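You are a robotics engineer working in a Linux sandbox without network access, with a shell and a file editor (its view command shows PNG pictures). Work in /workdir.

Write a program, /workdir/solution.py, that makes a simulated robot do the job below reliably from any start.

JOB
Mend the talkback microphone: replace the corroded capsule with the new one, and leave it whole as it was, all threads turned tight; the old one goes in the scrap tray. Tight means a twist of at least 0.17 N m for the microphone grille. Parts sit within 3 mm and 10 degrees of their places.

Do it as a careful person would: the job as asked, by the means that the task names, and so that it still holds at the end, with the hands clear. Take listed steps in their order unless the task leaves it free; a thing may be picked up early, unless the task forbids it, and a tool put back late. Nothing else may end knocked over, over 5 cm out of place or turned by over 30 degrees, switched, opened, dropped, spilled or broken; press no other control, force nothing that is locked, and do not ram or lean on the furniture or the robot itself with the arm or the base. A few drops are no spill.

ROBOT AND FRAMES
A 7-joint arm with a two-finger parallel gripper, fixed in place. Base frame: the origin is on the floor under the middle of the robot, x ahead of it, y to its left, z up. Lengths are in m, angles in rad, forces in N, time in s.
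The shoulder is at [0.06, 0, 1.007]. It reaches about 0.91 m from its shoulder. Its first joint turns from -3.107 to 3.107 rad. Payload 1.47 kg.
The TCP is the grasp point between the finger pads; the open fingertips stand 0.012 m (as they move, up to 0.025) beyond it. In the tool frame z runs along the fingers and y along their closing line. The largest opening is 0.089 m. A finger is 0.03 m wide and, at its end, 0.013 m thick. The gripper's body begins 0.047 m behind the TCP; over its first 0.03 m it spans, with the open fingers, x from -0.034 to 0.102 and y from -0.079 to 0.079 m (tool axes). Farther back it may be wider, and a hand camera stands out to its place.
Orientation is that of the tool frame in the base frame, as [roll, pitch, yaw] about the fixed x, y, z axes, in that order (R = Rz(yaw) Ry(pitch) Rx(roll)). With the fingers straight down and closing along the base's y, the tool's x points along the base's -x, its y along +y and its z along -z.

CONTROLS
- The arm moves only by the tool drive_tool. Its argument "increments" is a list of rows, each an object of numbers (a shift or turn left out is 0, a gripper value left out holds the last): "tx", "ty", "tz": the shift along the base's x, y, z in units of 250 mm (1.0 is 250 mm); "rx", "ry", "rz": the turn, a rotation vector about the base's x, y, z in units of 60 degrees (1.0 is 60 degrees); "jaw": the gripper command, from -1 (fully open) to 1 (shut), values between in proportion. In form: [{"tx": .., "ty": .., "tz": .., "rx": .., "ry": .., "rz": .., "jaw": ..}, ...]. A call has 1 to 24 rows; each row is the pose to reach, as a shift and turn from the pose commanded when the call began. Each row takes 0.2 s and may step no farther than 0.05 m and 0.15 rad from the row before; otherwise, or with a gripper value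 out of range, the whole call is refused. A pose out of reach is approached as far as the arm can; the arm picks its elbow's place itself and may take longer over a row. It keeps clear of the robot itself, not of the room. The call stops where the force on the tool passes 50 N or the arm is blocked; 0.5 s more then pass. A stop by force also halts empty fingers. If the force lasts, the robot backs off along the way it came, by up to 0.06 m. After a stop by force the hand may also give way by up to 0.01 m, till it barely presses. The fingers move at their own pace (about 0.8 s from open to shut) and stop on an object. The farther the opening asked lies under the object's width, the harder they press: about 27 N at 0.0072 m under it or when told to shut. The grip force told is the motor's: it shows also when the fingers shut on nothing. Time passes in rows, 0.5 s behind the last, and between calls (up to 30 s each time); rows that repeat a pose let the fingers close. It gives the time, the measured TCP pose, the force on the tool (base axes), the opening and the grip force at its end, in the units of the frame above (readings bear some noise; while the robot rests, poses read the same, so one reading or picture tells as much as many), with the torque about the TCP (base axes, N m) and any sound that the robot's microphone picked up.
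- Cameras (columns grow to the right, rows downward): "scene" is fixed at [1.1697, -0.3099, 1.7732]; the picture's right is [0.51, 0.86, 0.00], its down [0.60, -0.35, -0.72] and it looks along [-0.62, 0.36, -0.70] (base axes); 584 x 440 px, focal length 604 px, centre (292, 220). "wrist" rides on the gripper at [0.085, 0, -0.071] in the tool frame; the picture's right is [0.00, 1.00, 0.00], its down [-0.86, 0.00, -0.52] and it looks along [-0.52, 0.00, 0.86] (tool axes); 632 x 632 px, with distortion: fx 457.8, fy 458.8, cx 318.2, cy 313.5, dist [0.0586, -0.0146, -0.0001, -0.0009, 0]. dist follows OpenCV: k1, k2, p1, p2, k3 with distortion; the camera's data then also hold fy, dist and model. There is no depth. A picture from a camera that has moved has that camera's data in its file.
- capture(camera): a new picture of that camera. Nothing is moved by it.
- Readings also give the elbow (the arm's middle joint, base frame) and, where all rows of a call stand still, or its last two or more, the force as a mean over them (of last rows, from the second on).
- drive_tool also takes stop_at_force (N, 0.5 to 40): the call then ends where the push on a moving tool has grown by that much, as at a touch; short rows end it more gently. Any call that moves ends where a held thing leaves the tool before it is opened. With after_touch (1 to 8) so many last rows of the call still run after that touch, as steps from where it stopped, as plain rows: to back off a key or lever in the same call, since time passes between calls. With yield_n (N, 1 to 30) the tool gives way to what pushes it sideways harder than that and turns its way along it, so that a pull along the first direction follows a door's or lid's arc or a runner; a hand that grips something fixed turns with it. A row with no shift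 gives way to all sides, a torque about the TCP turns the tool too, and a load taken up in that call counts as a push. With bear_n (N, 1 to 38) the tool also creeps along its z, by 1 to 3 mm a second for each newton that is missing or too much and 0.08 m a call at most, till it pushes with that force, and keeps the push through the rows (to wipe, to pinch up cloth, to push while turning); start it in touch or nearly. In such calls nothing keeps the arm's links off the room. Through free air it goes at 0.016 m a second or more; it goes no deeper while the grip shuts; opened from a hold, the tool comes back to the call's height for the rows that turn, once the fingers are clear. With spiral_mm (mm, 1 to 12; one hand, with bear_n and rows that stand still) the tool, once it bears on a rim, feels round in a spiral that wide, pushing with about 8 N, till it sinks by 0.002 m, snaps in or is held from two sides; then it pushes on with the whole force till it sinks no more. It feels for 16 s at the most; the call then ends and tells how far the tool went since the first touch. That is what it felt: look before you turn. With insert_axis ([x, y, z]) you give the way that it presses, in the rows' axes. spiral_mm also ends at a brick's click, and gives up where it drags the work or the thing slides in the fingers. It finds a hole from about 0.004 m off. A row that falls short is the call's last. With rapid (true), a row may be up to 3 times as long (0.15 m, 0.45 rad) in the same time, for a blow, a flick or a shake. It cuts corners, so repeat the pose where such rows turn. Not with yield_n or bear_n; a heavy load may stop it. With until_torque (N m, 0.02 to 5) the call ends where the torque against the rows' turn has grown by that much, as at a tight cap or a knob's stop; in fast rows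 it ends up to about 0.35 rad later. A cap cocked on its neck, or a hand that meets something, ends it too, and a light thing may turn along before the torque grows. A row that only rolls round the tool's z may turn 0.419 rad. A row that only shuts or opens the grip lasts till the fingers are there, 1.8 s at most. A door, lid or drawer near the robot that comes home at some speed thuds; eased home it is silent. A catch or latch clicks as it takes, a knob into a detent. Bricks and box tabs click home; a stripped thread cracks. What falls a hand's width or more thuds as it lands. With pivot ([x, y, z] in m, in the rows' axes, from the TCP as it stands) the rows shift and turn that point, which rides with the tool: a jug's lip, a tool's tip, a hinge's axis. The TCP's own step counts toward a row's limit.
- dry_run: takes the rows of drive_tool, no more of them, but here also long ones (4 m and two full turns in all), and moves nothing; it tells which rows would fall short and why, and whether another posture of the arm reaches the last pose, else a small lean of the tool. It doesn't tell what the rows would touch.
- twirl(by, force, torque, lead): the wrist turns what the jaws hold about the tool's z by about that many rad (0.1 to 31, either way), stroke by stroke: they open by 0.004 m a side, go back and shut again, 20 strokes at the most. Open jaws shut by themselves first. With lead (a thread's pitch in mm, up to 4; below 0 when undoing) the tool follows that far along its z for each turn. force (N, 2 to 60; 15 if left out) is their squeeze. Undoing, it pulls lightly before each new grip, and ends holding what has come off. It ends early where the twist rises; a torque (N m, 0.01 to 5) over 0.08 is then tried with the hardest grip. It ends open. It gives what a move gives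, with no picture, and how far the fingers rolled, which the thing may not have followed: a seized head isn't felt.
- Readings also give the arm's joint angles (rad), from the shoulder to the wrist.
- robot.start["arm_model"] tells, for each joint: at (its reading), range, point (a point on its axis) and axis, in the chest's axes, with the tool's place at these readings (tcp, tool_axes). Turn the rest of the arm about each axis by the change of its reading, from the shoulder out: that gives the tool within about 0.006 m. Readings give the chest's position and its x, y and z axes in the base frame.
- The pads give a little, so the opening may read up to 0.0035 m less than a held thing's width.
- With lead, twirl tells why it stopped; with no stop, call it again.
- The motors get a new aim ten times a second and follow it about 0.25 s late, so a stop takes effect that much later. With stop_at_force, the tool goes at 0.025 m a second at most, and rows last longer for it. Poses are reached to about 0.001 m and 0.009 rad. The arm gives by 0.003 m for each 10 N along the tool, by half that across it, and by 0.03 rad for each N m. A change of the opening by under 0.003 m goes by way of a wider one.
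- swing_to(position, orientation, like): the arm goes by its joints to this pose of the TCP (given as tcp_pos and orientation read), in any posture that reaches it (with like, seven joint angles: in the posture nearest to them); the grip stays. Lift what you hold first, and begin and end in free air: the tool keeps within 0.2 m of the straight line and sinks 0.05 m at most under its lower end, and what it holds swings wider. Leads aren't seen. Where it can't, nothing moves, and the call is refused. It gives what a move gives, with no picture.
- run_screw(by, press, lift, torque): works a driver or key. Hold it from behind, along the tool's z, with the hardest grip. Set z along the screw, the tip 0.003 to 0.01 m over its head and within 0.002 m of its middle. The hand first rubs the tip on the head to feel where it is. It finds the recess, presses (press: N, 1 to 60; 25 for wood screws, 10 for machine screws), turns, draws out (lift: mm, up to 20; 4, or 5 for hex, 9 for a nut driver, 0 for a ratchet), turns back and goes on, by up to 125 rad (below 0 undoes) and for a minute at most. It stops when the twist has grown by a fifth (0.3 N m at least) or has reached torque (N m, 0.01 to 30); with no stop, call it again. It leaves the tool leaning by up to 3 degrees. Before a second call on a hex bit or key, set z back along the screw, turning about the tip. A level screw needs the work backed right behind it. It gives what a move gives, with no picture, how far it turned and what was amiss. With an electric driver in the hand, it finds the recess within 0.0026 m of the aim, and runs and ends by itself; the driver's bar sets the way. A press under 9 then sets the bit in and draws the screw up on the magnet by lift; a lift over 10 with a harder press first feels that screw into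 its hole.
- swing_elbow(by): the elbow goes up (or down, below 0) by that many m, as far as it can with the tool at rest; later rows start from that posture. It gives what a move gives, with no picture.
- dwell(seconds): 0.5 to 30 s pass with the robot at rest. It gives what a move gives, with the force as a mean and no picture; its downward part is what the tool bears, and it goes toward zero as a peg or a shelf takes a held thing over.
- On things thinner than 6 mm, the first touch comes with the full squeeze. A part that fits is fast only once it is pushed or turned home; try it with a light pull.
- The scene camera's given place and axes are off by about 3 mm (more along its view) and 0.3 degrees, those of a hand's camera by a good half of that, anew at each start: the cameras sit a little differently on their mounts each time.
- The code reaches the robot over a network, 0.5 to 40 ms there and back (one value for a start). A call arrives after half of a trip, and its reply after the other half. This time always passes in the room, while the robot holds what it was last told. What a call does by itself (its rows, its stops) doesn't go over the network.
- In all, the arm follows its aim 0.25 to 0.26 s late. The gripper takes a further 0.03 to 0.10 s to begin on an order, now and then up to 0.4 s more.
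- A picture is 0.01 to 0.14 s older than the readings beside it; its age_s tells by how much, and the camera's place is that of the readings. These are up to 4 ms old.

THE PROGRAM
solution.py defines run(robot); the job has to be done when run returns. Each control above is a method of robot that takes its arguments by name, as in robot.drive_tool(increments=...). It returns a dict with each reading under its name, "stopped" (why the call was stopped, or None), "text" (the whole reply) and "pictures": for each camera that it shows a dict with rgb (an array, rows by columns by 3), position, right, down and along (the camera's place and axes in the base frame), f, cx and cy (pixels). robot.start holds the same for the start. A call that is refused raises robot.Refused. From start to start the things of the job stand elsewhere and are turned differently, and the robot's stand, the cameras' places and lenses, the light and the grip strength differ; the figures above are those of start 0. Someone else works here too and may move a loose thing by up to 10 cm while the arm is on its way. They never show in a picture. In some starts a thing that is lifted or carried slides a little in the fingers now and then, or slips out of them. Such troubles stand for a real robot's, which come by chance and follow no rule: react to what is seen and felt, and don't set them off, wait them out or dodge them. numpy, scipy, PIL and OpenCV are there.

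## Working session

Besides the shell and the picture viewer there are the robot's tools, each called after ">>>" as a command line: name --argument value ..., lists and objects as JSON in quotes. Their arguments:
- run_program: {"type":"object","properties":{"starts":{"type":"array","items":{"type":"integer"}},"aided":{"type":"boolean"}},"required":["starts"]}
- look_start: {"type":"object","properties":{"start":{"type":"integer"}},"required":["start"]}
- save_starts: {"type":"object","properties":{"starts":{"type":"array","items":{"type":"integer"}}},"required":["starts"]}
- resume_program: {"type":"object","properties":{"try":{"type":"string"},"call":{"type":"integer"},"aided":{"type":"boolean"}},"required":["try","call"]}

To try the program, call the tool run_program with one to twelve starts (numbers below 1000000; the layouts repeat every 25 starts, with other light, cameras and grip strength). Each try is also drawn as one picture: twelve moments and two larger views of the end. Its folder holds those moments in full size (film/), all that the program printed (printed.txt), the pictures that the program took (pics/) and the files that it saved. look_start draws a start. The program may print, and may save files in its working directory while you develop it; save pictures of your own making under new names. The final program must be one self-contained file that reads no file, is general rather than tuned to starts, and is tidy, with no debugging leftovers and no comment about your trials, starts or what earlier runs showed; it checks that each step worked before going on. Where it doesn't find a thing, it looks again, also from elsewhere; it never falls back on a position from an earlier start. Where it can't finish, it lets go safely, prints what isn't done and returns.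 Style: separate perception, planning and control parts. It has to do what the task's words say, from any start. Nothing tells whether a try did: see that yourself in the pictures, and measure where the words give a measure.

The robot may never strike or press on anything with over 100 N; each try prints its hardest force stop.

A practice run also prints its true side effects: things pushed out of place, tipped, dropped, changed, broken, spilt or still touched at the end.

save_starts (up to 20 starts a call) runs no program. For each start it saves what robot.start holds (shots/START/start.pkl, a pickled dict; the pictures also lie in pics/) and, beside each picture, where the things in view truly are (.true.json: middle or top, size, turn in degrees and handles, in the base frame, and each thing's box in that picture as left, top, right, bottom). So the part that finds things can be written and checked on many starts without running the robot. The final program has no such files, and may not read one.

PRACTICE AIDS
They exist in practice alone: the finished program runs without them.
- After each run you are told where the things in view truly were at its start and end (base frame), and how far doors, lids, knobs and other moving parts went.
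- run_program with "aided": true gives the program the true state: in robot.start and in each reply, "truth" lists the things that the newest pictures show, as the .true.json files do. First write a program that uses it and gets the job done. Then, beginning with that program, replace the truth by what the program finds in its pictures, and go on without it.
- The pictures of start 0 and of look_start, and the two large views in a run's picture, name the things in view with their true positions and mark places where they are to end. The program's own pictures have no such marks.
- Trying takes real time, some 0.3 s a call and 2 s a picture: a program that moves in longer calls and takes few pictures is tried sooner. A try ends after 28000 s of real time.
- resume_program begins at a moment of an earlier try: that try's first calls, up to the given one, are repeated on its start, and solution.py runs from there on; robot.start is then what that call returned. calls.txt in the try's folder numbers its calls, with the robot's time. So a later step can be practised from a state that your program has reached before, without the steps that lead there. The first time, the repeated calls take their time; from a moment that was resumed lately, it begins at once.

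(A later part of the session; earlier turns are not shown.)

>>> run_program --starts '[0,1,2,3,5,6,7,8,9,10,11,13]' --aided true

```text
start 0: the program ran to its end; ended at 64 s after 41 calls; force stops 0; side effects: none; picture: runs/013_start0/film.png
truly, at the start (base frame, m): talkback microphone middle [0.57, 0.253, 0.812], turned -106.0 degrees; new capsule middle [0.547, 0.399, 0.786], turned -32.0 degrees; microphone grille middle [0.57, 0.253, 0.884], turned -106.0 degrees; talk scrap top [0.53, 0.109, 0.764], turned -88.0 degrees
truly, at the end (base frame, m): talkback microphone middle [0.57, 0.253, 0.812], turned -106.0 degrees; new capsule middle [0.547, 0.399, 0.786], turned -32.0 degrees; microphone grille middle [0.621, 0.378, 0.785], turned -1.0 degrees; corroded capsule middle [0.57, 0.253, 0.878], turned -106.0 degrees; talk scrap top [0.53, 0.109, 0.764], turned -88.0 degrees; tester key middle [0.838, 0.315, 0.782], slid to -0.0 (shut 0.0, open 0.002); duster middle [0.812, 0.142, 0.76]; battery tester middle [0.85, 0.34, 0.775], turned 0.0 degrees; scrap tray middle [0.53, 0.109, 0.773], turned -88.0 degrees; white capsule block middle [0.547, 0.399, 0.767], turned -52.0 degrees; desk lamp middle [0.971, 0.15, 0.988], turned -120.0 degrees; charger switch middle [0.828, 0.528, 0.789], turned to -12.0 degrees (shut -12.0, open 12.0); dead cell tub middle [1.03, 0.3, 0.795], turned 0.0 degrees; battery charger middle [0.88, 0.58, 0.778], turned 0.0 degrees
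truly, parts that move: tester key slides from 0 (shut) to 2 (open) mm: -0 at the start, -0 to -0 on the way, -0 at the end; charger switch turns from -12 (shut) to 12 (open) degrees: -12 at the start, -12 to -12 on the way, -12 at the end; spring contact slides from 0 (shut) to 3 (open) mm: -0 at the start, -0 to -0 on the way, -0 at the end; desk lamp switch slides from 0 (shut) to 2 (open) mm: -0 at the start, -0 to -0 on the way, -0 at the end
undone 51.0 [0.5691, 0.2538, 0.898] [3.142, 0.0, 3.025] F [0.5, -0.8, 0.3] Tz -0.05 w 0.0489 g 26.7 j7 -2.374 []
pull 52.1 [0.5696, 0.253, 0.9094] [3.14, 0.0, 3.027] F [-0.1, -0.2, -0.7] Tz 0.0 w 0.0489 g 26.8 j7 -2.384 []
STOP 57.7 [0.6837, 0.2451, 0.9557] [-3.136, -0.002, -0.082] F [0.3, 0.1, 0.1] Tz 0.01 w 0.0 g 22.5 j7 0.49 ['heard: thud', 'stopped in row 5: the held thing left the tool; the commande']
stopped in row 5: the held thing left the tool; the commanded pose is now the measured one
LOST grille 57.7 [0.6837, 0.2451, 0.9557] [-3.136, -0.002, -0.082] F [0.3, 0.1, 0.1] Tz 0.01 w 0.0 g 22.5 j7 0.49 ['heard: thud', 'stopped in row 5: the held thing left the tool; the commande']
   TRUTH [('talkback ', [0.57, 0.253, 0.812], -106.0, 0), ('new capsu', [0.547, 0.399, 0.786], -32.0, 0), ('microphon', [0.637, 0.376, 0.786], 171.0, 94), ('corroded ', [0.57, 0.253, 0.878], -106.0, 0)]
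   TRUTH [('talkback ', [0.57, 0.253, 0.812], -106.0, 0), ('new capsu', [0.547, 0.399, 0.786], -32.0, 0), ('microphon', [0.621, 0.378, 0.785], -1.0, 90), ('corroded ', [0.57, 0.253, 0.878], -106.0, 0)]

start 1: the program ran to its end; ended at 159 s after 127 calls; force stops 0; side effects: none; picture: runs/013_start1/film.png
truly, at the start (base frame, m): talkback microphone middle [0.622, 0.204, 0.812], turned -122.0 degrees; new capsule middle [0.636, 0.364, 0.786], turned -101.0 degrees; microphone grille middle [0.622, 0.204, 0.884], turned -122.0 degrees; talk scrap top [0.613, 0.032, 0.764], turned -93.0 degrees
truly, at the end (base frame, m): talkback microphone middle [0.622, 0.204, 0.812], turned -122.0 degrees; microphone grille middle [0.622, 0.204, 0.884], turned 3.0 degrees; corroded capsule middle [0.613, 0.031, 0.784], turned -122.0 degrees; talk scrap top [0.613, 0.032, 0.764], turned -93.0 degrees; white capsule block middle [0.636, 0.364, 0.767], turned -121.0 degrees; scrap tray middle [0.613, 0.032, 0.773], turned -93.0 degrees; tester key middle [0.938, 0.265, 0.782], slid to -0.0 (shut 0.0, open 0.002); duster middle [0.912, 0.092, 0.76]; battery tester middle [0.95, 0.29, 0.775], turned 0.0 degrees
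truly, parts that move: tester key slides from 0 (shut) to 2 (open) mm: -0 at the start, -0 to -0 on the way, -0 at the end; spring contact slides from 0 (shut) to 3 (open) mm: -0 at the start, -0 to -0 on the way, -0 at the end; charger switch turns from -12 (shut) to 12 (open) degrees: -12 at the start, -12 to -12 on the way, -12 at the end
undone 43.7 [0.6231, 0.2044, 0.8984] [3.14, -0.005, 2.917] F [1.2, -1.2, -0.3] Tz -0.01 w 0.0496 g 27.4 j7 -2.649 []
pull 44.8 [0.6218, 0.2055, 0.9099] [3.14, -0.003, 2.913] F [-0.1, 0.1, -0.9] Tz 0.0 w 0.0496 g 27.7 j7 -2.639 []
grille down 50.7 [0.5535, 0.298, 0.8009] [3.14, 0.002, 2.204] F [0.4, 0.8, 0.7] Tz 0.0 w 0.0496 g 27.9 j7 -1.772 ['stopped in row 7: the force on the tool changed by as much a']
pulled 62.1 [0.6227, 0.2039, 0.9201] [-3.142, 0.003, 2.579] F [-0.2, -0.3, -0.4] Tz -0.01 w 0.0267 g 28.5 j7 -2.306 []
old down 67.3 [0.6136, 0.0311, 0.807] [3.14, -0.002, 2.585] F [-0.4, 0.8, 0.6] Tz -0.03 w 0.0267 g 27.5 j7 -2.658 ['stopped in row 6: the force on the tool changed by as much a']
   TRUTH [('talkback ', [0.622, 0.204, 0.812], -122.0, 0), ('new capsu', [0.623, 0.204, 0.897], -122.0, 1), ('microphon', [0.553, 0.299, 0.79], -50.0, 0), ('corroded ', [0.613, 0.031, 0.784], -122.0, 0)]
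aim 90.9 [0.6218, 0.2039, 0.9115] [3.136, 0.004, 2.585] F [0.2, 0.1, 0.7] Tz -0.02 w 0.0268 g 27.6 j7 -2.306 []
push 93.4 [0.6215, 0.2045, 0.8992] [3.135, 0.005, 2.585] F [-4.4, 0.0, 11.5] Tz -0.01 w 0.0268 g 28.1 j7 -2.306 ['heard: snap']
   TRUTH [('talkback ', [0.622, 0.204, 0.812], -122.0, 0), ('new capsu', [0.622, 0.204, 0.878], -122.0, 0), ('microphon', [0.553, 0.299, 0.79], -50.0, 0), ('corroded ', [0.613, 0.031, 0.784], -122.0, 0)]
   TRUTH [('talkback ', [0.622, 0.204, 0.812], -122.0, 0), ('new capsu', [0.622, 0.204, 0.878], -122.0, 0), ('microphon', [0.623, 0.205, 0.951], 0.0, 0), ('corroded ', [0.613, 0.031, 0.784], -122.0, 0)]
seat 110.7 [0.6225, 0.2042, 0.897] [3.138, -0.002, 2.986] F [0.1, 0.4, 0.3] Tz 0.0 w 0.049 g 26.8 j7 -2.693 ['stopped in row 13: the force on the tool changed by as much ']
   TRUTH [('talkback ', [0.622, 0.204, 0.812], -122.0, 0), ('new capsu', [0.622, 0.204, 0.878], -122.0, 0), ('microphon', [0.622, 0.204, 0.887], 0.0, 0)]
stroke 143.7 [0.6231, 0.2038, 0.8941] [-3.14, -0.002, -0.587] F [0.9, 0.5, -0.4] Tz -0.21 w 0.0485 g 27.1 j7 0.656 ['stopped in row 9: the torque grew by the amount asked; the c']
T -0.175 T 0.218 T 0.252    TRUTH [('talkback ', [0.622, 0.204, 0.812], -122.0, 0), ('new capsu', [0.622, 0.204, 0.878], -122.0, 0), ('microphon', [0.622, 0.204, 0.884], 3.0, 0), ('corroded ', [0.613, 0.031, 0.784], -122.0, 0)]

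start 2: the program ran to its end; ended at 187 s after 132 calls; force stops 0; side effects: none; picture: runs/013_start2/film.png
truly, at the start (base frame, m): talkback microphone middle [0.317, 0.573, 0.812], turned -42.0 degrees; new capsule middle [0.182, 0.634, 0.786], turned -38.0 degrees; microphone grille middle [0.317, 0.573, 0.884], turned -42.0 degrees; talk scrap top [0.382, 0.442, 0.764], turned -56.0 degrees
truly, at the end (base frame, m): talkback microphone middle [0.317, 0.573, 0.812], turned -46.0 degrees; microphone grille middle [0.317, 0.573, 0.884], turned 162.0 degrees; corroded capsule middle [0.382, 0.444, 0.784], turned -53.0 degrees; talk scrap top [0.382, 0.443, 0.764], turned -56.0 degrees; scrap tray middle [0.382, 0.443, 0.773], turned -56.0 degrees; white capsule block middle [0.181, 0.634, 0.767], turned -58.0 degrees; tester key middle [0.476, 0.78, 0.782], slid to -0.0 (shut 0.0, open 0.002); duster middle [0.58, 0.639, 0.76]; battery tester middle [0.467, 0.806, 0.775], turned 45.0 degrees; charger switch middle [0.319, 0.923, 0.789], turned to -12.0 degrees (shut -12.0, open 12.0)
truly, parts that move: tester key slides from 0 (shut) to 2 (open) mm: -0 at the start, -0 to -0 on the way, -0 at the end; charger switch turns from -12 (shut) to 12 (open) degrees: -12 at the start, -12 to -12 on the way, -12 at the end; spring contact slides from 0 (shut) to 3 (open) mm: -0 at the start, -0 to -0 on the way, -0 at the end
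tool changed by as much a']
pulled 62.2 [0.3169, 0.5719, 0.9182] [-3.14, -0.002, -2.342] F [-0.2, -0.2, 0.0] Tz 0.03 w 0.0268 g 27.6 j7 -2.841 []
old down 67.6 [0.3817, 0.4437, 0.8043] [-3.141, 0.002, -2.498] F [-1.0, 0.5, 0.4] Tz 0.01 w 0.0268 g 27.7 j7 -2.936 ['stopped in row 8: the force on the tool changed by as much a']
   TRUTH [('talkback ', [0.317, 0.571, 0.812], -44.0, 0), ('new capsu', [0.321, 0.57, 0.899], -37.0, 0), ('microphon', [0.182, 0.538, 0.79], 58.0, 0), ('corroded ', [0.382, 0.444, 0.784], -53.0, 0)]
aim 92.4 [0.3158, 0.5709, 0.91] [-3.142, 0.004, -2.337] F [-0.6, -0.7, 0.0] Tz 0.02 w 0.0263 g 28.0 j7 -2.84 []
push 94.8 [0.3171, 0.5723, 0.9053] [-3.142, 0.009, -2.339] F [-0.1, 0.2, 0.7] Tz 0.0 w 0.0263 g 28.0 j7 -2.834 ['stopped in row 9: the force on the tool changed by as much a']
spiral 111.9 [0.3184, 0.5728, 0.9019] [-3.141, 0.009, -2.384] F [0.7, -0.9, 5.9] Tz -0.01 w 0.0258 g 27.9 j7 -2.775 ['mean force: [0.49, -0.45, 7.59]', 'the tool went since the first touch: [0.0006, 0.0008, -0.002']
408, 0.04, 1.133, -2.775]
elbow: [0.1365, 0.1912, 1.2198]
joints allow a turn about the tool's z of: [6.283, -0.349]
the tool went since the first touch: [0.0006, 0.0008, -0.0024]
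chest position: [-0.0001, -0.0002, 1.0071]
chest axes: [[1.0, 0.0, 0.0001], [0.0, 1.0, 0.0001], [-0.0001, -0.0001, 1.0]]
   TRUTH [('talkback ', [0.317, 0.571, 0.812], -44.0, 0), ('new capsu', [0.317, 0.571, 0.879], -44.0, 0), ('microphon', [0.182, 0.538, 0.79], 58.0, 0), ('corroded ', [0.382, 0.444, 0.784], -53.0, 0)]
   TRUTH [('talkback ', [0.317, 0.571, 0.812], -44.0, 0), ('new capsu', [0.317, 0.571, 0.879], -44.0, 0), ('microphon', [0.313, 0.57, 0.945], 82.0, 1), ('corroded ', [0.382, 0.444, 0.784], -53.0, 0)]
seat 127.6 [0.3204, 0.5705, 0.9074] [-3.141, 0.0, -2.496] F [0.3, -0.1, 0.2] Tz 0.01 w 0.048 g 27.8 j7 -2.672 ['stopped in row 12: the force on the tool changed by as much ']
   TRUTH [('talkback ', [0.317, 0.571, 0.812], -44.0, 0), ('new capsu', [0.317, 0.571, 0.879], -44.0, 1), ('microphon', [0.32, 0.571, 0.895], 82.0, 1), ('corroded ', [0.382, 0.444, 0.784], -53.0, 0)]
stroke 175.5 [0.3161, 0.5724, 0.9059] [-3.14, 0.005, 0.098] F [-0.8, 0.7, 0.3] Tz -0.16 w 0.0485 g 27.9 j7 0.82 ['stopped in row 10: the torque grew by the amount asked; the ']
T -0.18 T 0.24    TRUTH [('talkback ', [0.317, 0.573, 0.812], -46.0, 0), ('new capsu', [0.317, 0.572, 0.879], -45.0, 0), ('microphon', [0.317, 0.573, 0.884], 162.0, 0), ('corroded ', [0.382, 0.444, 0.784], -53.0, 0)]

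start 3: the program ran to its end; ended at 165 s after 126 calls; force stops 0; side effects: none; picture: runs/013_start3/film.png
truly, at the start (base frame, m): talkback microphone middle [0.592, 0.208, 0.812], turned -102.0 degrees; new capsule middle [0.582, 0.335, 0.786], turned -73.0 degrees; microphone grille middle [0.592, 0.208, 0.884], turned -102.0 degrees; talk scrap top [0.608, 0.047, 0.764], turned -90.0 degrees; scrap tray middle [0.608, 0.047, 0.773], turned -90.0 degrees
truly, at the end (base frame, m): talkback microphone middle [0.592, 0.208, 0.812], turned -102.0 degrees; microphone grille middle [0.592, 0.208, 0.884], turned 21.0 degrees; corroded capsule middle [0.61, 0.048, 0.784], turned -102.0 degrees; talk scrap top [0.608, 0.047, 0.764], turned -90.0 degrees; white capsule block middle [0.582, 0.334, 0.767], turned -93.0 degrees; scrap tray middle [0.608, 0.047, 0.773], turned -90.0 degrees; tester key middle [0.888, 0.265, 0.782], slid to -0.0 (shut 0.0, open 0.002); duster middle [0.862, 0.092, 0.76]; battery tester middle [0.9, 0.29, 0.775], turned 0.0 degrees; charger switch middle [0.878, 0.478, 0.789], turned to -12.0 degrees (shut -12.0, open 12.0)
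truly, parts that move: tester key slides from 0 (shut) to 2 (open) mm: -0 at the start, -0 to -0 on the way, -0 at the end; spring contact slides from 0 (shut) to 3 (open) mm: -0 at the start, -0 to -0 on the way, -0 at the end; charger switch turns from -12 (shut) to 12 (open) degrees: -12 at the start, -12 to -12 on the way, -12 at the end
undone 46.0 [0.5919, 0.2081, 0.8982] [3.135, 0.0, 2.939] F [-2.3, 1.6, 1.1] Tz 0.01 w 0.0491 g 27.7 j7 -2.878 []
pull 47.1 [0.593, 0.2066, 0.9097] [3.135, 0.004, 2.932] F [0.1, 0.6, 0.3] Tz -0.01 w 0.0491 g 27.5 j7 -2.864 []
grille down 54.4 [0.7018, 0.2419, 0.8011] [-3.14, -0.002, 0.299] F [1.3, 0.1, 1.0] Tz -0.02 w 0.0491 g 27.3 j7 -0.309 ['stopped in row 7: the force on the tool changed by as much a']
pulled 67.9 [0.5919, 0.208, 0.9201] [3.14, 0.0, 2.927] F [0.1, -0.5, -1.0] Tz 0.02 w 0.0267 g 27.5 j7 -2.887 []
old down 74.0 [0.6088, 0.0482, 0.8074] [3.14, 0.0, 2.927] F [0.0, 0.8, 0.8] Tz 0.0 w 0.0267 g 27.9 j7 -3.07 ['stopped in row 7: the force on the tool changed by as much a']
   TRUTH [('talkback ', [0.592, 0.208, 0.812], -102.0, 0), ('new capsu', [0.592, 0.208, 0.896], -101.0, 1), ('microphon', [0.701, 0.242, 0.79], -141.0, 0), ('corroded ', [0.61, 0.048, 0.784], -102.0, 0)]
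aim 96.9 [0.5923, 0.2082, 0.9109] [-3.14, -0.002, 2.787] F [-0.3, 0.5, 0.0] Tz -0.01 w 0.0263 g 27.9 j7 -2.529 []
push 99.5 [0.5925, 0.2085, 0.9003] [3.141, 0.0, 2.785] F [0.0, -1.1, 0.3] Tz -0.05 w 0.0263 g 27.8 j7 -2.529 ['heard: snap', 'stopped in row 10: the force on the tool changed by as much ']
   TRUTH [('talkback ', [0.592, 0.208, 0.812], -102.0, 0), ('new capsu', [0.592, 0.208, 0.878], -101.0, 0), ('microphon', [0.701, 0.242, 0.79], -141.0, 0), ('corroded ', [0.61, 0.048, 0.784], -102.0, 0)]
   TRUTH [('talkback ', [0.592, 0.208, 0.812], -102.0, 0), ('new capsu', [0.592, 0.208, 0.878], -101.0, 0), ('microphon', [0.592, 0.208, 0.95], 14.0, 0), ('corroded ', [0.61, 0.048, 0.784], -102.0, 0)]
seat 120.7 [0.5915, 0.2084, 0.8967] [-3.141, 0.003, 3.018] F [-3.7, 0.7, 1.4] Tz 0.08 w 0.0492 g 27.1 j7 -2.733 ['stopped in row 13: the force on the tool changed by as much ']
   TRUTH [('talkback ', [0.592, 0.208, 0.812], -102.0, 0), ('new capsu', [0.592, 0.208, 0.878], -101.0, 0), ('microphon', [0.592, 0.208, 0.887], 13.0, 0), ('corroded ', [0.61, 0.048, 0.784], -102.0, 0)]
stroke 153.8 [0.5922, 0.2084, 0.8945] [-3.141, 0.001, -0.531] F [-0.8, 1.9, 0.6] Tz -0.17 w 0.0495 g 27.8 j7 0.597 ['stopped in row 9: the torque grew by the amount asked; the c']
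T -0.198 T 0.227    TRUTH [('talkback ', [0.592, 0.208, 0.812], -102.0, 0), ('new capsu', [0.592, 0.208, 0.878], -101.0, 0), ('microphon', [0.592, 0.208, 0.884], 21.0, 0), ('corroded ', [0.61, 0.048, 0.784], -102.0, 0)]

start 5: the program ran to its end; ended at 178 s after 135 calls; force stops 0; side effects: none; picture: runs/013_start5/film.png
truly, at the start (base frame, m): talkback microphone middle [0.567, 0.272, 0.812], turned -88.0 degrees; new capsule middle [0.417, 0.345, 0.786], turned -92.0 degrees; microphone grille middle [0.567, 0.272, 0.884], turned -88.0 degrees; talk scrap top [0.463, 0.126, 0.764], turned -67.0 degrees; white capsule block middle [0.417, 0.345, 0.767], turned -112.0 degrees; scrap tray middle [0.463, 0.126, 0.773], turned -67.0 degrees
truly, at the end (base frame, m): talkback microphone middle [0.567, 0.272, 0.812], turned -88.0 degrees; microphone grille middle [0.567, 0.272, 0.884], turned 95.0 degrees; corroded capsule middle [0.46, 0.128, 0.784], turned -90.0 degrees; talk scrap top [0.464, 0.126, 0.764], turned -67.0 degrees; white capsule block middle [0.417, 0.345, 0.767], turned -112.0 degrees; scrap tray middle [0.464, 0.126, 0.773], turned -67.0 degrees; tester key middle [0.788, 0.315, 0.782], slid to -0.0 (shut 0.0, open 0.002); duster middle [0.76, 0.145, 0.76]; battery tester middle [0.8, 0.34, 0.775], turned 0.0 degrees; charger switch middle [0.778, 0.528, 0.789], turned to -12.0 degrees (shut -12.0, open 12.0); battery charger middle [0.83, 0.58, 0.778], turned 0.0 degrees
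truly, parts that move: tester key slides from 0 (shut) to 2 (open) mm: -0 at the start, -0 to -0 on the way, -0 at the end; spring contact slides from 0 (shut) to 3 (open) mm: -0 at the start, -0 to -0 on the way, -0 at the end; charger switch turns from -12 (shut) to 12 (open) degrees: -12 at the start, -12 to -12 on the way, -12 at the end; desk lamp switch slides from 0 (shut) to 2 (open) mm: -0 at the start, -0 to -0 on the way, -0 at the end
undone 44.0 [0.5656, 0.2721, 0.8983] [-3.138, -0.005, 3.059] F [-1.0, 0.0, 2.4] Tz 0.01 w 0.0496 g 27.9 j7 -2.59 []
pull 45.2 [0.5653, 0.2716, 0.9093] [-3.14, -0.006, 3.056] F [0.2, -0.8, -0.3] Tz -0.03 w 0.0496 g 27.6 j7 -2.585 []
grille down 53.3 [0.6735, 0.2299, 0.802] [-3.14, -0.003, -0.386] F [0.0, 0.5, 0.2] Tz 0.02 w 0.0496 g 28.2 j7 0.511 ['stopped in row 7: the force on the tool changed by as much a']
pulled 65.8 [0.5676, 0.2714, 0.9196] [-3.136, 0.002, -3.107] F [0.0, 0.5, -0.3] Tz 0.0 w 0.0266 g 28.2 j7 -2.655 ['heard: pop']
old down 71.2 [0.4608, 0.1274, 0.8057] [3.14, -0.004, -3.142] F [1.0, -0.4, 0.6] Tz -0.02 w 0.0266 g 28.4 j7 -2.831 ['stopped in row 6: the force on the tool changed by as much a']
   TRUTH [('talkback ', [0.567, 0.272, 0.812], -88.0, 0), ('new capsu', [0.567, 0.276, 0.896], -88.0, 0), ('microphon', [0.673, 0.23, 0.791], -173.0, 0)]
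aim 96.8 [0.568, 0.2722, 0.9101] [-3.14, 0.0, -3.107] F [-0.6, 0.0, 0.4] Tz 0.0 w 0.0266 g 27.8 j7 -2.653 []
push 99.4 [0.5675, 0.2719, 0.9003] [3.142, -0.002, -3.106] F [-3.6, -0.1, 2.0] Tz -0.01 w 0.0266 g 27.2 j7 -2.653 ['heard: snap', 'stopped in row 10: the force on the tool changed by as much ']
   TRUTH [('talkback ', [0.567, 0.272, 0.812], -88.0, 0), ('new capsu', [0.567, 0.272, 0.878], -88.0, 0), ('microphon', [0.673, 0.23, 0.791], -173.0, 0)]
   TRUTH [('talkback ', [0.567, 0.272, 0.812], -88.0, 0), ('new capsu', [0.567, 0.272, 0.878], -88.0, 0), ('microphon', [0.566, 0.271, 0.951], 16.0, 0), ('corroded ', [0.46, 0.128, 0.784], -90.0, 0)]
seat 120.1 [0.5674, 0.273, 0.9023] [-3.14, -0.002, 3.133] F [-0.6, -0.2, -0.5] Tz 0.0 w 0.0485 g 24.2 j7 -2.559 ['stopped in row 13: the force on the tool changed by as much ']
   TRUTH [('talkback ', [0.567, 0.272, 0.812], -88.0, 0), ('new capsu', [0.567, 0.272, 0.878], -88.0, 0), ('microphon', [0.567, 0.273, 0.894], 16.0, 0)]
stroke 166.7 [0.5674, 0.2718, 0.8987] [-3.141, 0.0, -0.522] F [0.4, -1.5, -0.4] Tz -0.18 w 0.0484 g 26.4 j7 0.937 ['stopped in row 10: the torque grew by the amount asked; the ']
T -0.168 T 0.255    TRUTH [('talkback ', [0.567, 0.272, 0.812], -88.0, 0), ('new capsu', [0.567, 0.272, 0.878], -88.0, 0), ('microphon', [0.567, 0.272, 0.884], 95.0, 0), ('corroded ', [0.46, 0.128, 0.784], -90.0, 0)]

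start 6: the program ran to its end; ended at 97 s after 82 calls; force stops 1, the hardest at 64 N; side effects: none; picture: runs/013_start6/film.png
truly, at the start (base frame, m): talkback microphone middle [0.554, 0.234, 0.812], turned -92.0 degrees; new capsule middle [0.585, 0.424, 0.786], turned -86.0 degrees; microphone grille middle [0.554, 0.234, 0.884], turned -92.0 degrees; talk scrap top [0.515, 0.093, 0.764], turned -89.0 degrees; scrap tray middle [0.515, 0.093, 0.773], turned -89.0 degrees
truly, at the end (base frame, m): talkback microphone middle [0.554, 0.233, 0.812], turned -92.0 degrees; new capsule middle [0.585, 0.424, 0.786], turned -86.0 degrees; microphone grille middle [0.677, 0.221, 0.791], turned -162.0 degrees; corroded capsule middle [0.517, 0.094, 0.784], turned -87.0 degrees; talk scrap top [0.516, 0.094, 0.764], turned -89.0 degrees; white capsule block middle [0.585, 0.424, 0.767], turned -106.0 degrees; spring contact middle [0.825, 0.37, 0.787], slid to -0.0 (shut 0.0, open 0.003); tester key middle [0.838, 0.315, 0.782], slid to -0.0 (shut 0.0, open 0.002); battery tester middle [0.85, 0.34, 0.775], turned 0.0 degrees; charger switch middle [0.828, 0.528, 0.789], turned to -12.0 degrees (shut -12.0, open 12.0); scrap tray middle [0.516, 0.094, 0.773], turned -89.0 degrees; duster middle [0.812, 0.142, 0.76]; battery charger middle [0.88, 0.58, 0.778], turned 0.0 degrees
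truly, parts that move: tester key slides from 0 (shut) to 2 (open) mm: -0 at the start, -0 to -0 on the way, -0 at the end; charger switch turns from -12 (shut) to 12 (open) degrees: -12 at the start, -12 to -12 on the way, -12 at the end; spring contact slides from 0 (shut) to 3 (open) mm: -0 at the start, -0 to -0 on the way, -0 at the end
undone 46.4 [0.5544, 0.2329, 0.8987] [3.136, -0.002, 3.011] F [-2.1, 3.6, -0.2] Tz -0.01 w 0.0498 g 25.1 j7 -1.913 []
pull 47.5 [0.5551, 0.2321, 0.9113] [3.14, 0.0, 3.004] F [-0.1, -0.3, -0.3] Tz 0.03 w 0.0498 g 26.0 j7 -1.915 []
STOP 53.3 [0.6727, 0.2269, 0.8704] [3.1, -0.005, -0.092] F [-2.9, -0.9, 4.1] Tz -0.06 w 0.0498 g 24.5 j7 0.833 ['stops so far: 1, the hardest at 64 N', 'stopped in row 4: the force on the tool passed its limit at ']
stopped in row 4: the force on the tool passed its limit at 64 N (the readings are from after the stop); the commanded pose is now the measured one
grille down 54.4 [0.6737, 0.227, 0.8704] [3.1, -0.005, -0.094] F [-0.6, 1.5, 1.0] Tz -0.02 w 0.0498 g 24.6 j7 0.831 ['stops so far: 1, the hardest at 64 N', 'stopped in row 3: the force on the tool changed by as much a']
pulled 66.1 [0.5542, 0.2312, 0.9198] [-3.138, 0.002, 3.103] F [-0.2, -0.3, -0.1] Tz 0.0 w 0.027 g 26.1 j7 -2.035 ['stops so far: 1, the hardest at 64 N']
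old down 71.8 [0.5164, 0.0935, 0.807] [-3.141, 0.002, 3.044] F [-0.5, -0.1, 0.7] Tz 0.01 w 0.0263 g 25.6 j7 -2.044 ['stops so far: 1, the hardest at 64 N', 'stopped in row 6: the force on the tool changed by as much a']
LOST new 91.1 [0.5812, 0.3752, 0.9187] [3.136, 0.0, 3.067] F [-0.1, 0.6, 0.4] Tz 0.0 w 0.0 g 19.8 j7 -1.939 ['out of reach, approached as far as the arm can: row 4 (row 4', 'stops so far: 1, the hardest at 64 N']
   TRUTH [('talkback ', [0.554, 0.233, 0.812], -92.0, 0), ('new capsu', [0.585, 0.424, 0.786], -86.0, 0), ('microphon', [0.677, 0.221, 0.791], -162.0, 1), ('corroded ', [0.517, 0.094, 0.784], -87.0, 0)]
   TRUTH [('talkback ', [0.554, 0.233, 0.812], -92.0, 0), ('new capsu', [0.585, 0.424, 0.786], -86.0, 0), ('microphon', [0.677, 0.221, 0.791], -162.0, 1), ('corroded ', [0.517, 0.094, 0.784], -87.0, 0)]

start 7: the program ran to its end; ended at 180 s after 131 calls; force stops 0; side effects: none; picture: runs/013_start7/film.png
truly, at the start (base frame, m): talkback microphone middle [0.626, 0.175, 0.812], turned -103.0 degrees; new capsule middle [0.625, 0.313, 0.786], turned -59.0 degrees; microphone grille middle [0.626, 0.175, 0.884], turned -103.0 degrees; talk scrap top [0.556, 0.0, 0.764], turned -98.0 degrees; scrap tray middle [0.556, 0.0, 0.773], turned -98.0 degrees
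truly, at the end (base frame, m): talkback microphone middle [0.626, 0.175, 0.812], turned -103.0 degrees; microphone grille middle [0.626, 0.175, 0.884], turned 93.0 degrees; corroded capsule middle [0.556, 0.0, 0.784], turned -107.0 degrees; talk scrap top [0.557, 0.0, 0.764], turned -98.0 degrees; white capsule block middle [0.625, 0.313, 0.767], turned -79.0 degrees; scrap tray middle [0.557, 0.0, 0.773], turned -98.0 degrees; tester key middle [0.888, 0.215, 0.782], slid to -0.0 (shut 0.0, open 0.002); duster middle [0.862, 0.042, 0.76]; battery tester middle [0.9, 0.24, 0.775], turned 0.0 degrees
truly, parts that move: spring contact slides from 0 (shut) to 3 (open) mm: -0 at the start, -0 to -0 on the way, -0 at the end; tester key slides from 0 (shut) to 2 (open) mm: -0 at the start, -0 to -0 on the way, -0 at the end; charger switch turns from -12 (shut) to 12 (open) degrees: -12 at the start, -12 to -12 on the way, -12 at the end
 -1.777 ['stopped in row 7: the force on the tool changed by as much a']
pulled 66.4 [0.6265, 0.1761, 0.9193] [-3.142, -0.004, 2.915] F [0.6, -0.6, 0.1] Tz 0.01 w 0.0268 g 28.1 j7 -2.499 ['heard: pop']
old down 71.8 [0.5557, 0.0003, 0.8057] [-3.141, 0.007, 2.84] F [0.6, 0.6, -0.2] Tz 0.01 w 0.0268 g 27.7 j7 -2.738 ['stopped in row 7: the force on the tool changed by as much a']
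   TRUTH [('talkback ', [0.626, 0.175, 0.812], -103.0, 0), ('new capsu', [0.625, 0.178, 0.894], -102.0, 1), ('microphon', [0.541, 0.255, 0.79], -17.0, 0), ('corroded ', [0.556, 0.0, 0.784], -107.0, 0)]
aim 99.4 [0.6268, 0.1747, 0.91] [3.14, 0.0, 2.472] F [-0.2, -0.8, -0.5] Tz -0.01 w 0.0266 g 27.8 j7 -2.023 []
push 101.3 [0.6266, 0.1752, 0.9073] [-3.138, 0.002, 2.47] F [-0.1, -1.4, -0.7] Tz 0.0 w 0.0266 g 27.8 j7 -2.018 ['stopped in row 7: the force on the tool changed by as much a']
spiral 103.2 [0.6259, 0.1748, 0.9013] [-3.141, 0.007, 2.47] F [1.2, 0.0, 0.5] Tz -0.02 w 0.0266 g 27.8 j7 -2.014 ['mean force: [-2.77, -1.48, 4.35]', 'the tool went since the first touch: [-0.0005, -0.0002, -0.0', 'heard: snap', 'stopped in row 3: it sank and bears again, or is held from t']
396]
the tool went since the first touch: [-0.0005, -0.0002, -0.0008]
chest position: [-0.0001, -0.0001, 1.007]
chest axes: [[1.0, 0.0, 0.0], [0.0, 1.0, 0.0], [0.0, 0.0, 1.0]]
heard: snap
stopped in row 3: it sank and bears again, or is held from two sides; the commanded pose is now the measured one
   TRUTH [('talkback ', [0.626, 0.175, 0.812], -103.0, 0), ('new capsu', [0.626, 0.175, 0.878], -102.0, 0), ('microphon', [0.541, 0.255, 0.79], -17.0, 0), ('corroded ', [0.556, 0.0, 0.784], -107.0, 0)]
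   TRUTH [('talkback ', [0.626, 0.175, 0.812], -103.0, 0), ('new capsu', [0.626, 0.175, 0.878], -102.0, 0), ('microphon', [0.625, 0.177, 0.95], 13.0, 0)]
seat 119.5 [0.6254, 0.1745, 0.9025] [3.131, 0.0, 2.941] F [-1.1, 3.0, 1.1] Tz 0.01 w 0.0499 g 27.5 j7 -2.473 ['stopped in row 13: the force on the tool changed by as much ']
   TRUTH [('talkback ', [0.626, 0.175, 0.812], -103.0, 0), ('new capsu', [0.626, 0.175, 0.878], -102.0, 0), ('microphon', [0.626, 0.175, 0.893], 13.0, 0)]
stroke 168.9 [0.6249, 0.1757, 0.8995] [3.14, -0.001, -0.604] F [-0.3, 2.0, -0.4] Tz -0.15 w 0.0482 g 27.7 j7 0.895 ['stopped in row 9: the torque grew by the amount asked; the c']
T -0.17 T 0.242    TRUTH [('talkback ', [0.626, 0.175, 0.812], -103.0, 0), ('new capsu', [0.626, 0.175, 0.878], -102.0, 0), ('microphon', [0.626, 0.175, 0.884], 93.0, 0)]

start 8: the program ran to its end; ended at 160 s after 122 calls; force stops 0; side effects: none; picture: runs/013_start8/film.png
truly, at the start (base frame, m): talkback microphone middle [0.611, 0.255, 0.812], turned -96.0 degrees; new capsule middle [0.585, 0.425, 0.786], turned -97.0 degrees; microphone grille middle [0.611, 0.255, 0.884], turned -96.0 degrees; talk scrap top [0.596, 0.111, 0.764], turned -87.0 degrees; scrap tray middle [0.596, 0.111, 0.773], turned -87.0 degrees
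truly, at the end (base frame, m): talkback microphone middle [0.611, 0.255, 0.812], turned -96.0 degrees; microphone grille middle [0.611, 0.255, 0.884], turned 19.0 degrees; corroded capsule middle [0.595, 0.113, 0.784], turned -96.0 degrees; talk scrap top [0.596, 0.111, 0.764], turned -87.0 degrees; scrap tray middle [0.596, 0.111, 0.773], turned -87.0 degrees; white capsule block middle [0.585, 0.425, 0.767], turned -118.0 degrees; tester key middle [0.938, 0.315, 0.782], slid to -0.0 (shut 0.0, open 0.002); duster middle [0.912, 0.142, 0.76]; battery tester middle [0.95, 0.34, 0.775], turned 0.0 degrees
truly, parts that move: tester key slides from 0 (shut) to 2 (open) mm: -0 at the start, -0 to -0 on the way, -0 at the end; spring contact slides from 0 (shut) to 3 (open) mm: -0 at the start, -0 to -0 on the way, -0 at the end; charger switch turns from -12 (shut) to 12 (open) degrees: -12 at the start, -12 to -12 on the way, -12 at the end
undone 46.1 [0.6115, 0.2555, 0.8982] [-3.138, 0.005, 2.995] F [2.2, -2.2, 0.3] Tz -0.01 w 0.0497 g 24.5 j7 -2.847 []
pull 47.4 [0.6106, 0.2566, 0.9103] [-3.14, 0.004, 2.991] F [-0.2, 0.1, -0.3] Tz 0.0 w 0.0497 g 25.0 j7 -2.833 []
grille down 53.3 [0.535, 0.3412, 0.8011] [3.141, -0.002, 2.307] F [-0.3, 0.2, 0.9] Tz -0.01 w 0.0497 g 24.7 j7 -2.084 ['stopped in row 7: the force on the tool changed by as much a']
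pulled 64.1 [0.6116, 0.2553, 0.9193] [3.142, -0.002, 3.037] F [-0.2, -0.3, -0.4] Tz -0.01 w 0.0269 g 24.9 j7 -2.869 ['heard: pop']
old down 69.5 [0.5954, 0.1128, 0.8074] [3.138, 0.0, 3.032] F [1.4, 1.0, 0.2] Tz 0.0 w 0.0269 g 24.8 j7 -3.072 ['stopped in row 7: the force on the tool changed by as much a']
   TRUTH [('talkback ', [0.611, 0.255, 0.812], -96.0, 0), ('new capsu', [0.61, 0.256, 0.898], -97.0, 0), ('microphon', [0.534, 0.342, 0.79], -23.0, 0), ('corroded ', [0.595, 0.113, 0.784], -96.0, 0)]
aim 93.9 [0.611, 0.2546, 0.9102] [3.138, 0.002, 3.034] F [0.2, 0.5, -0.4] Tz 0.0 w 0.0267 g 24.6 j7 -2.737 []
push 96.7 [0.6118, 0.255, 0.8991] [3.138, 0.002, 3.034] F [0.0, 0.8, 0.5] Tz -0.01 w 0.0267 g 24.7 j7 -2.737 ['heard: snap', 'stopped in row 10: the force on the tool changed by as much ']
   TRUTH [('talkback ', [0.611, 0.255, 0.812], -96.0, 0), ('new capsu', [0.611, 0.255, 0.878], -97.0, 0), ('microphon', [0.534, 0.342, 0.79], -23.0, 0), ('corroded ', [0.595, 0.113, 0.784], -96.0, 0)]
   TRUTH [('talkback ', [0.611, 0.255, 0.812], -96.0, 0), ('new capsu', [0.611, 0.255, 0.878], -97.0, 0), ('microphon', [0.609, 0.254, 0.949], 12.0, 0), ('corroded ', [0.595, 0.113, 0.784], -96.0, 0)]
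seat 114.3 [0.6104, 0.2554, 0.8983] [-3.14, -0.007, 3.076] F [-2.3, 1.4, 1.8] Tz 0.0 w 0.0485 g 21.9 j7 -2.77 ['stopped in row 13: the force on the tool changed by as much ']
   TRUTH [('talkback ', [0.611, 0.255, 0.812], -96.0, 0), ('new capsu', [0.611, 0.255, 0.878], -97.0, 0), ('microphon', [0.611, 0.255, 0.887], 12.0, 0), ('corroded ', [0.595, 0.113, 0.784], -96.0, 0)]
stroke 148.3 [0.6109, 0.2554, 0.8949] [3.141, 0.0, -0.501] F [-2.0, 1.6, -0.4] Tz -0.19 w 0.0496 g 25.3 j7 0.562 ['stopped in row 9: the torque grew by the amount asked; the c']
T -0.17 T 0.26    TRUTH [('talkback ', [0.611, 0.255, 0.812], -96.0, 0), ('new capsu', [0.611, 0.255, 0.878], -97.0, 0), ('microphon', [0.611, 0.255, 0.884], 19.0, 0), ('corroded ', [0.595, 0.113, 0.784], -96.0, 0)]

start 9: the program ran to its end; ended at 168 s after 129 calls; force stops 0; side effects: none; picture: runs/013_start9/film.png
truly, at the start (base frame, m): talkback microphone middle [0.547, 0.263, 0.812], turned -92.0 degrees; new capsule middle [0.489, 0.398, 0.786], turned -69.0 degrees; microphone grille middle [0.547, 0.263, 0.884], turned -92.0 degrees; talk scrap top [0.513, 0.089, 0.764], turned -80.0 degrees; scrap tray middle [0.513, 0.089, 0.773], turned -80.0 degrees
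truly, at the end (base frame, m): talkback microphone middle [0.547, 0.263, 0.812], turned -92.0 degrees; microphone grille middle [0.547, 0.263, 0.884], turned 33.0 degrees; corroded capsule middle [0.514, 0.089, 0.784], turned -95.0 degrees; talk scrap top [0.514, 0.089, 0.764], turned -80.0 degrees; white capsule block middle [0.489, 0.397, 0.767], turned -89.0 degrees; scrap tray middle [0.514, 0.089, 0.773], turned -80.0 degrees; tester key middle [0.838, 0.315, 0.782], slid to -0.0 (shut 0.0, open 0.002); duster middle [0.812, 0.142, 0.76]; battery tester middle [0.85, 0.34, 0.775], turned 0.0 degrees
truly, parts that move: tester key slides from 0 (shut) to 2 (open) mm: -0 at the start, -0 to -0 on the way, -0 at the end; spring contact slides from 0 (shut) to 3 (open) mm: -0 at the start, -0 to -0 on the way, -0 at the end; charger switch turns from -12 (shut) to 12 (open) degrees: -12 at the start, -12 to -12 on the way, -12 at the end; desk lamp switch slides from 0 (shut) to 2 (open) mm: -0 at the start, -0 to -0 on the way, -0 at the end
undone 49.8 [0.5479, 0.2627, 0.8992] [-3.14, 0.005, 3.056] F [2.6, -1.2, -2.0] Tz 0.02 w 0.0496 g 27.2 j7 -2.541 []
pull 51.0 [0.5473, 0.2634, 0.9108] [-3.141, 0.002, 3.054] F [-0.5, 0.4, -0.7] Tz 0.0 w 0.0496 g 28.0 j7 -2.541 []
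grille down 58.6 [0.6619, 0.263, 0.8015] [3.141, -0.003, -0.002] F [-0.2, -0.3, 0.8] Tz 0.0 w 0.0496 g 28.0 j7 0.286 ['stopped in row 7: the force on the tool changed by as much a']
pulled 71.0 [0.5478, 0.264, 0.9209] [-3.141, 0.009, 3.1] F [-1.0, 0.0, -0.9] Tz 0.0 w 0.0268 g 27.6 j7 -2.534 []
old down 76.3 [0.5143, 0.0887, 0.8074] [-3.14, -0.005, 3.033] F [0.7, -0.5, 0.0] Tz -0.03 w 0.0268 g 28.4 j7 -2.8 ['stopped in row 7: the force on the tool changed by as much a']
   TRUTH [('talkback ', [0.547, 0.263, 0.812], -92.0, 0), ('new capsu', [0.546, 0.264, 0.896], -91.0, 0), ('microphon', [0.663, 0.263, 0.79], -154.0, 0)]
aim 98.7 [0.5469, 0.263, 0.9097] [-3.14, 0.004, 3.111] F [0.0, 0.1, -0.1] Tz -0.01 w 0.027 g 27.5 j7 -2.532 []
push 101.0 [0.5473, 0.2629, 0.8983] [3.141, 0.005, 3.111] F [-1.5, -1.3, 0.5] Tz 0.03 w 0.027 g 28.0 j7 -2.529 ['heard: snap', 'stopped in row 9: the force on the tool changed by as much a']
   TRUTH [('talkback ', [0.547, 0.263, 0.812], -92.0, 0), ('new capsu', [0.547, 0.263, 0.878], -91.0, 0), ('microphon', [0.663, 0.263, 0.79], -154.0, 0), ('corroded ', [0.514, 0.089, 0.784], -95.0, 0)]
   TRUTH [('talkback ', [0.547, 0.263, 0.812], -92.0, 0), ('new capsu', [0.547, 0.263, 0.878], -91.0, 0), ('microphon', [0.544, 0.264, 0.961], 25.0, 0), ('corroded ', [0.514, 0.089, 0.784], -95.0, 0)]
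seat 123.4 [0.5498, 0.2625, 0.8896] [3.14, 0.0, 3.138] F [5.1, 1.3, -1.6] Tz 0.0 w 0.0497 g 28.1 j7 -2.501 ['stopped in row 13: the force on the tool changed by as much ']
   TRUTH [('talkback ', [0.547, 0.263, 0.812], -92.0, 0), ('new capsu', [0.547, 0.263, 0.878], -91.0, 0), ('microphon', [0.547, 0.263, 0.887], 25.0, 0)]
stroke 157.2 [0.5463, 0.263, 0.8868] [3.138, 0.005, -0.426] F [-1.4, 0.7, -0.1] Tz -0.15 w 0.0492 g 27.5 j7 0.932 ['stopped in row 9: the torque grew by the amount asked; the c']
T -0.168 T 0.232    TRUTH [('talkback ', [0.547, 0.263, 0.812], -92.0, 0), ('new capsu', [0.547, 0.263, 0.878], -91.0, 0), ('microphon', [0.547, 0.263, 0.884], 33.0, 0), ('corroded ', [0.514, 0.089, 0.784], -95.0, 0)]

start 10: the program ran to its end; ended at 194 s after 139 calls; force stops 0; side effects: none; picture: runs/013_start10/film.png
truly, at the start (base frame, m): talkback microphone middle [0.234, 0.518, 0.812], turned -26.0 degrees; new capsule middle [0.136, 0.677, 0.786], turned -24.0 degrees; microphone grille middle [0.234, 0.518, 0.884], turned -26.0 degrees; talk scrap top [0.352, 0.392, 0.764], turned -36.0 degrees
truly, at the end (base frame, m): talkback microphone middle [0.234, 0.518, 0.812], turned -26.0 degrees; microphone grille middle [0.234, 0.518, 0.884], turned 165.0 degrees; corroded capsule middle [0.353, 0.394, 0.784], turned -10.0 degrees; talk scrap top [0.353, 0.393, 0.764], turned -36.0 degrees; scrap tray middle [0.353, 0.393, 0.773], turned -36.0 degrees; white capsule block middle [0.136, 0.677, 0.767], turned -44.0 degrees; spring contact middle [0.357, 0.809, 0.787], slid to -0.0 (shut 0.0, open 0.003); duster middle [0.509, 0.639, 0.76]; battery tester middle [0.396, 0.806, 0.775], turned 45.0 degrees
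truly, parts that move: tester key slides from 0 (shut) to 2 (open) mm: -0 at the start, -0 to -0 on the way, -0 at the end; spring contact slides from 0 (shut) to 3 (open) mm: -0 at the start, -0 to -0 on the way, -0 at the end; charger switch turns from -12 (shut) to 12 (open) degrees: -12 at the start, -12 to -12 on the way, -12 at the end
undone 44.9 [0.2342, 0.5183, 0.8984] [-3.14, -0.004, -2.472] F [2.9, 0.2, -0.2] Tz 0.01 w 0.0491 g 27.2 j7 -2.679 []
pull 46.0 [0.2331, 0.5184, 0.9106] [-3.139, -0.007, -2.475] F [0.4, 0.0, -1.0] Tz -0.03 w 0.0491 g 27.1 j7 -2.67 []
grille down 54.6 [0.3212, 0.6281, 0.8011] [3.14, 0.002, 0.897] F [-0.6, -0.7, 1.0] Tz 0.04 w 0.0483 g 27.6 j7 0.014 ['stopped in row 8: the force on the tool changed by as much a']
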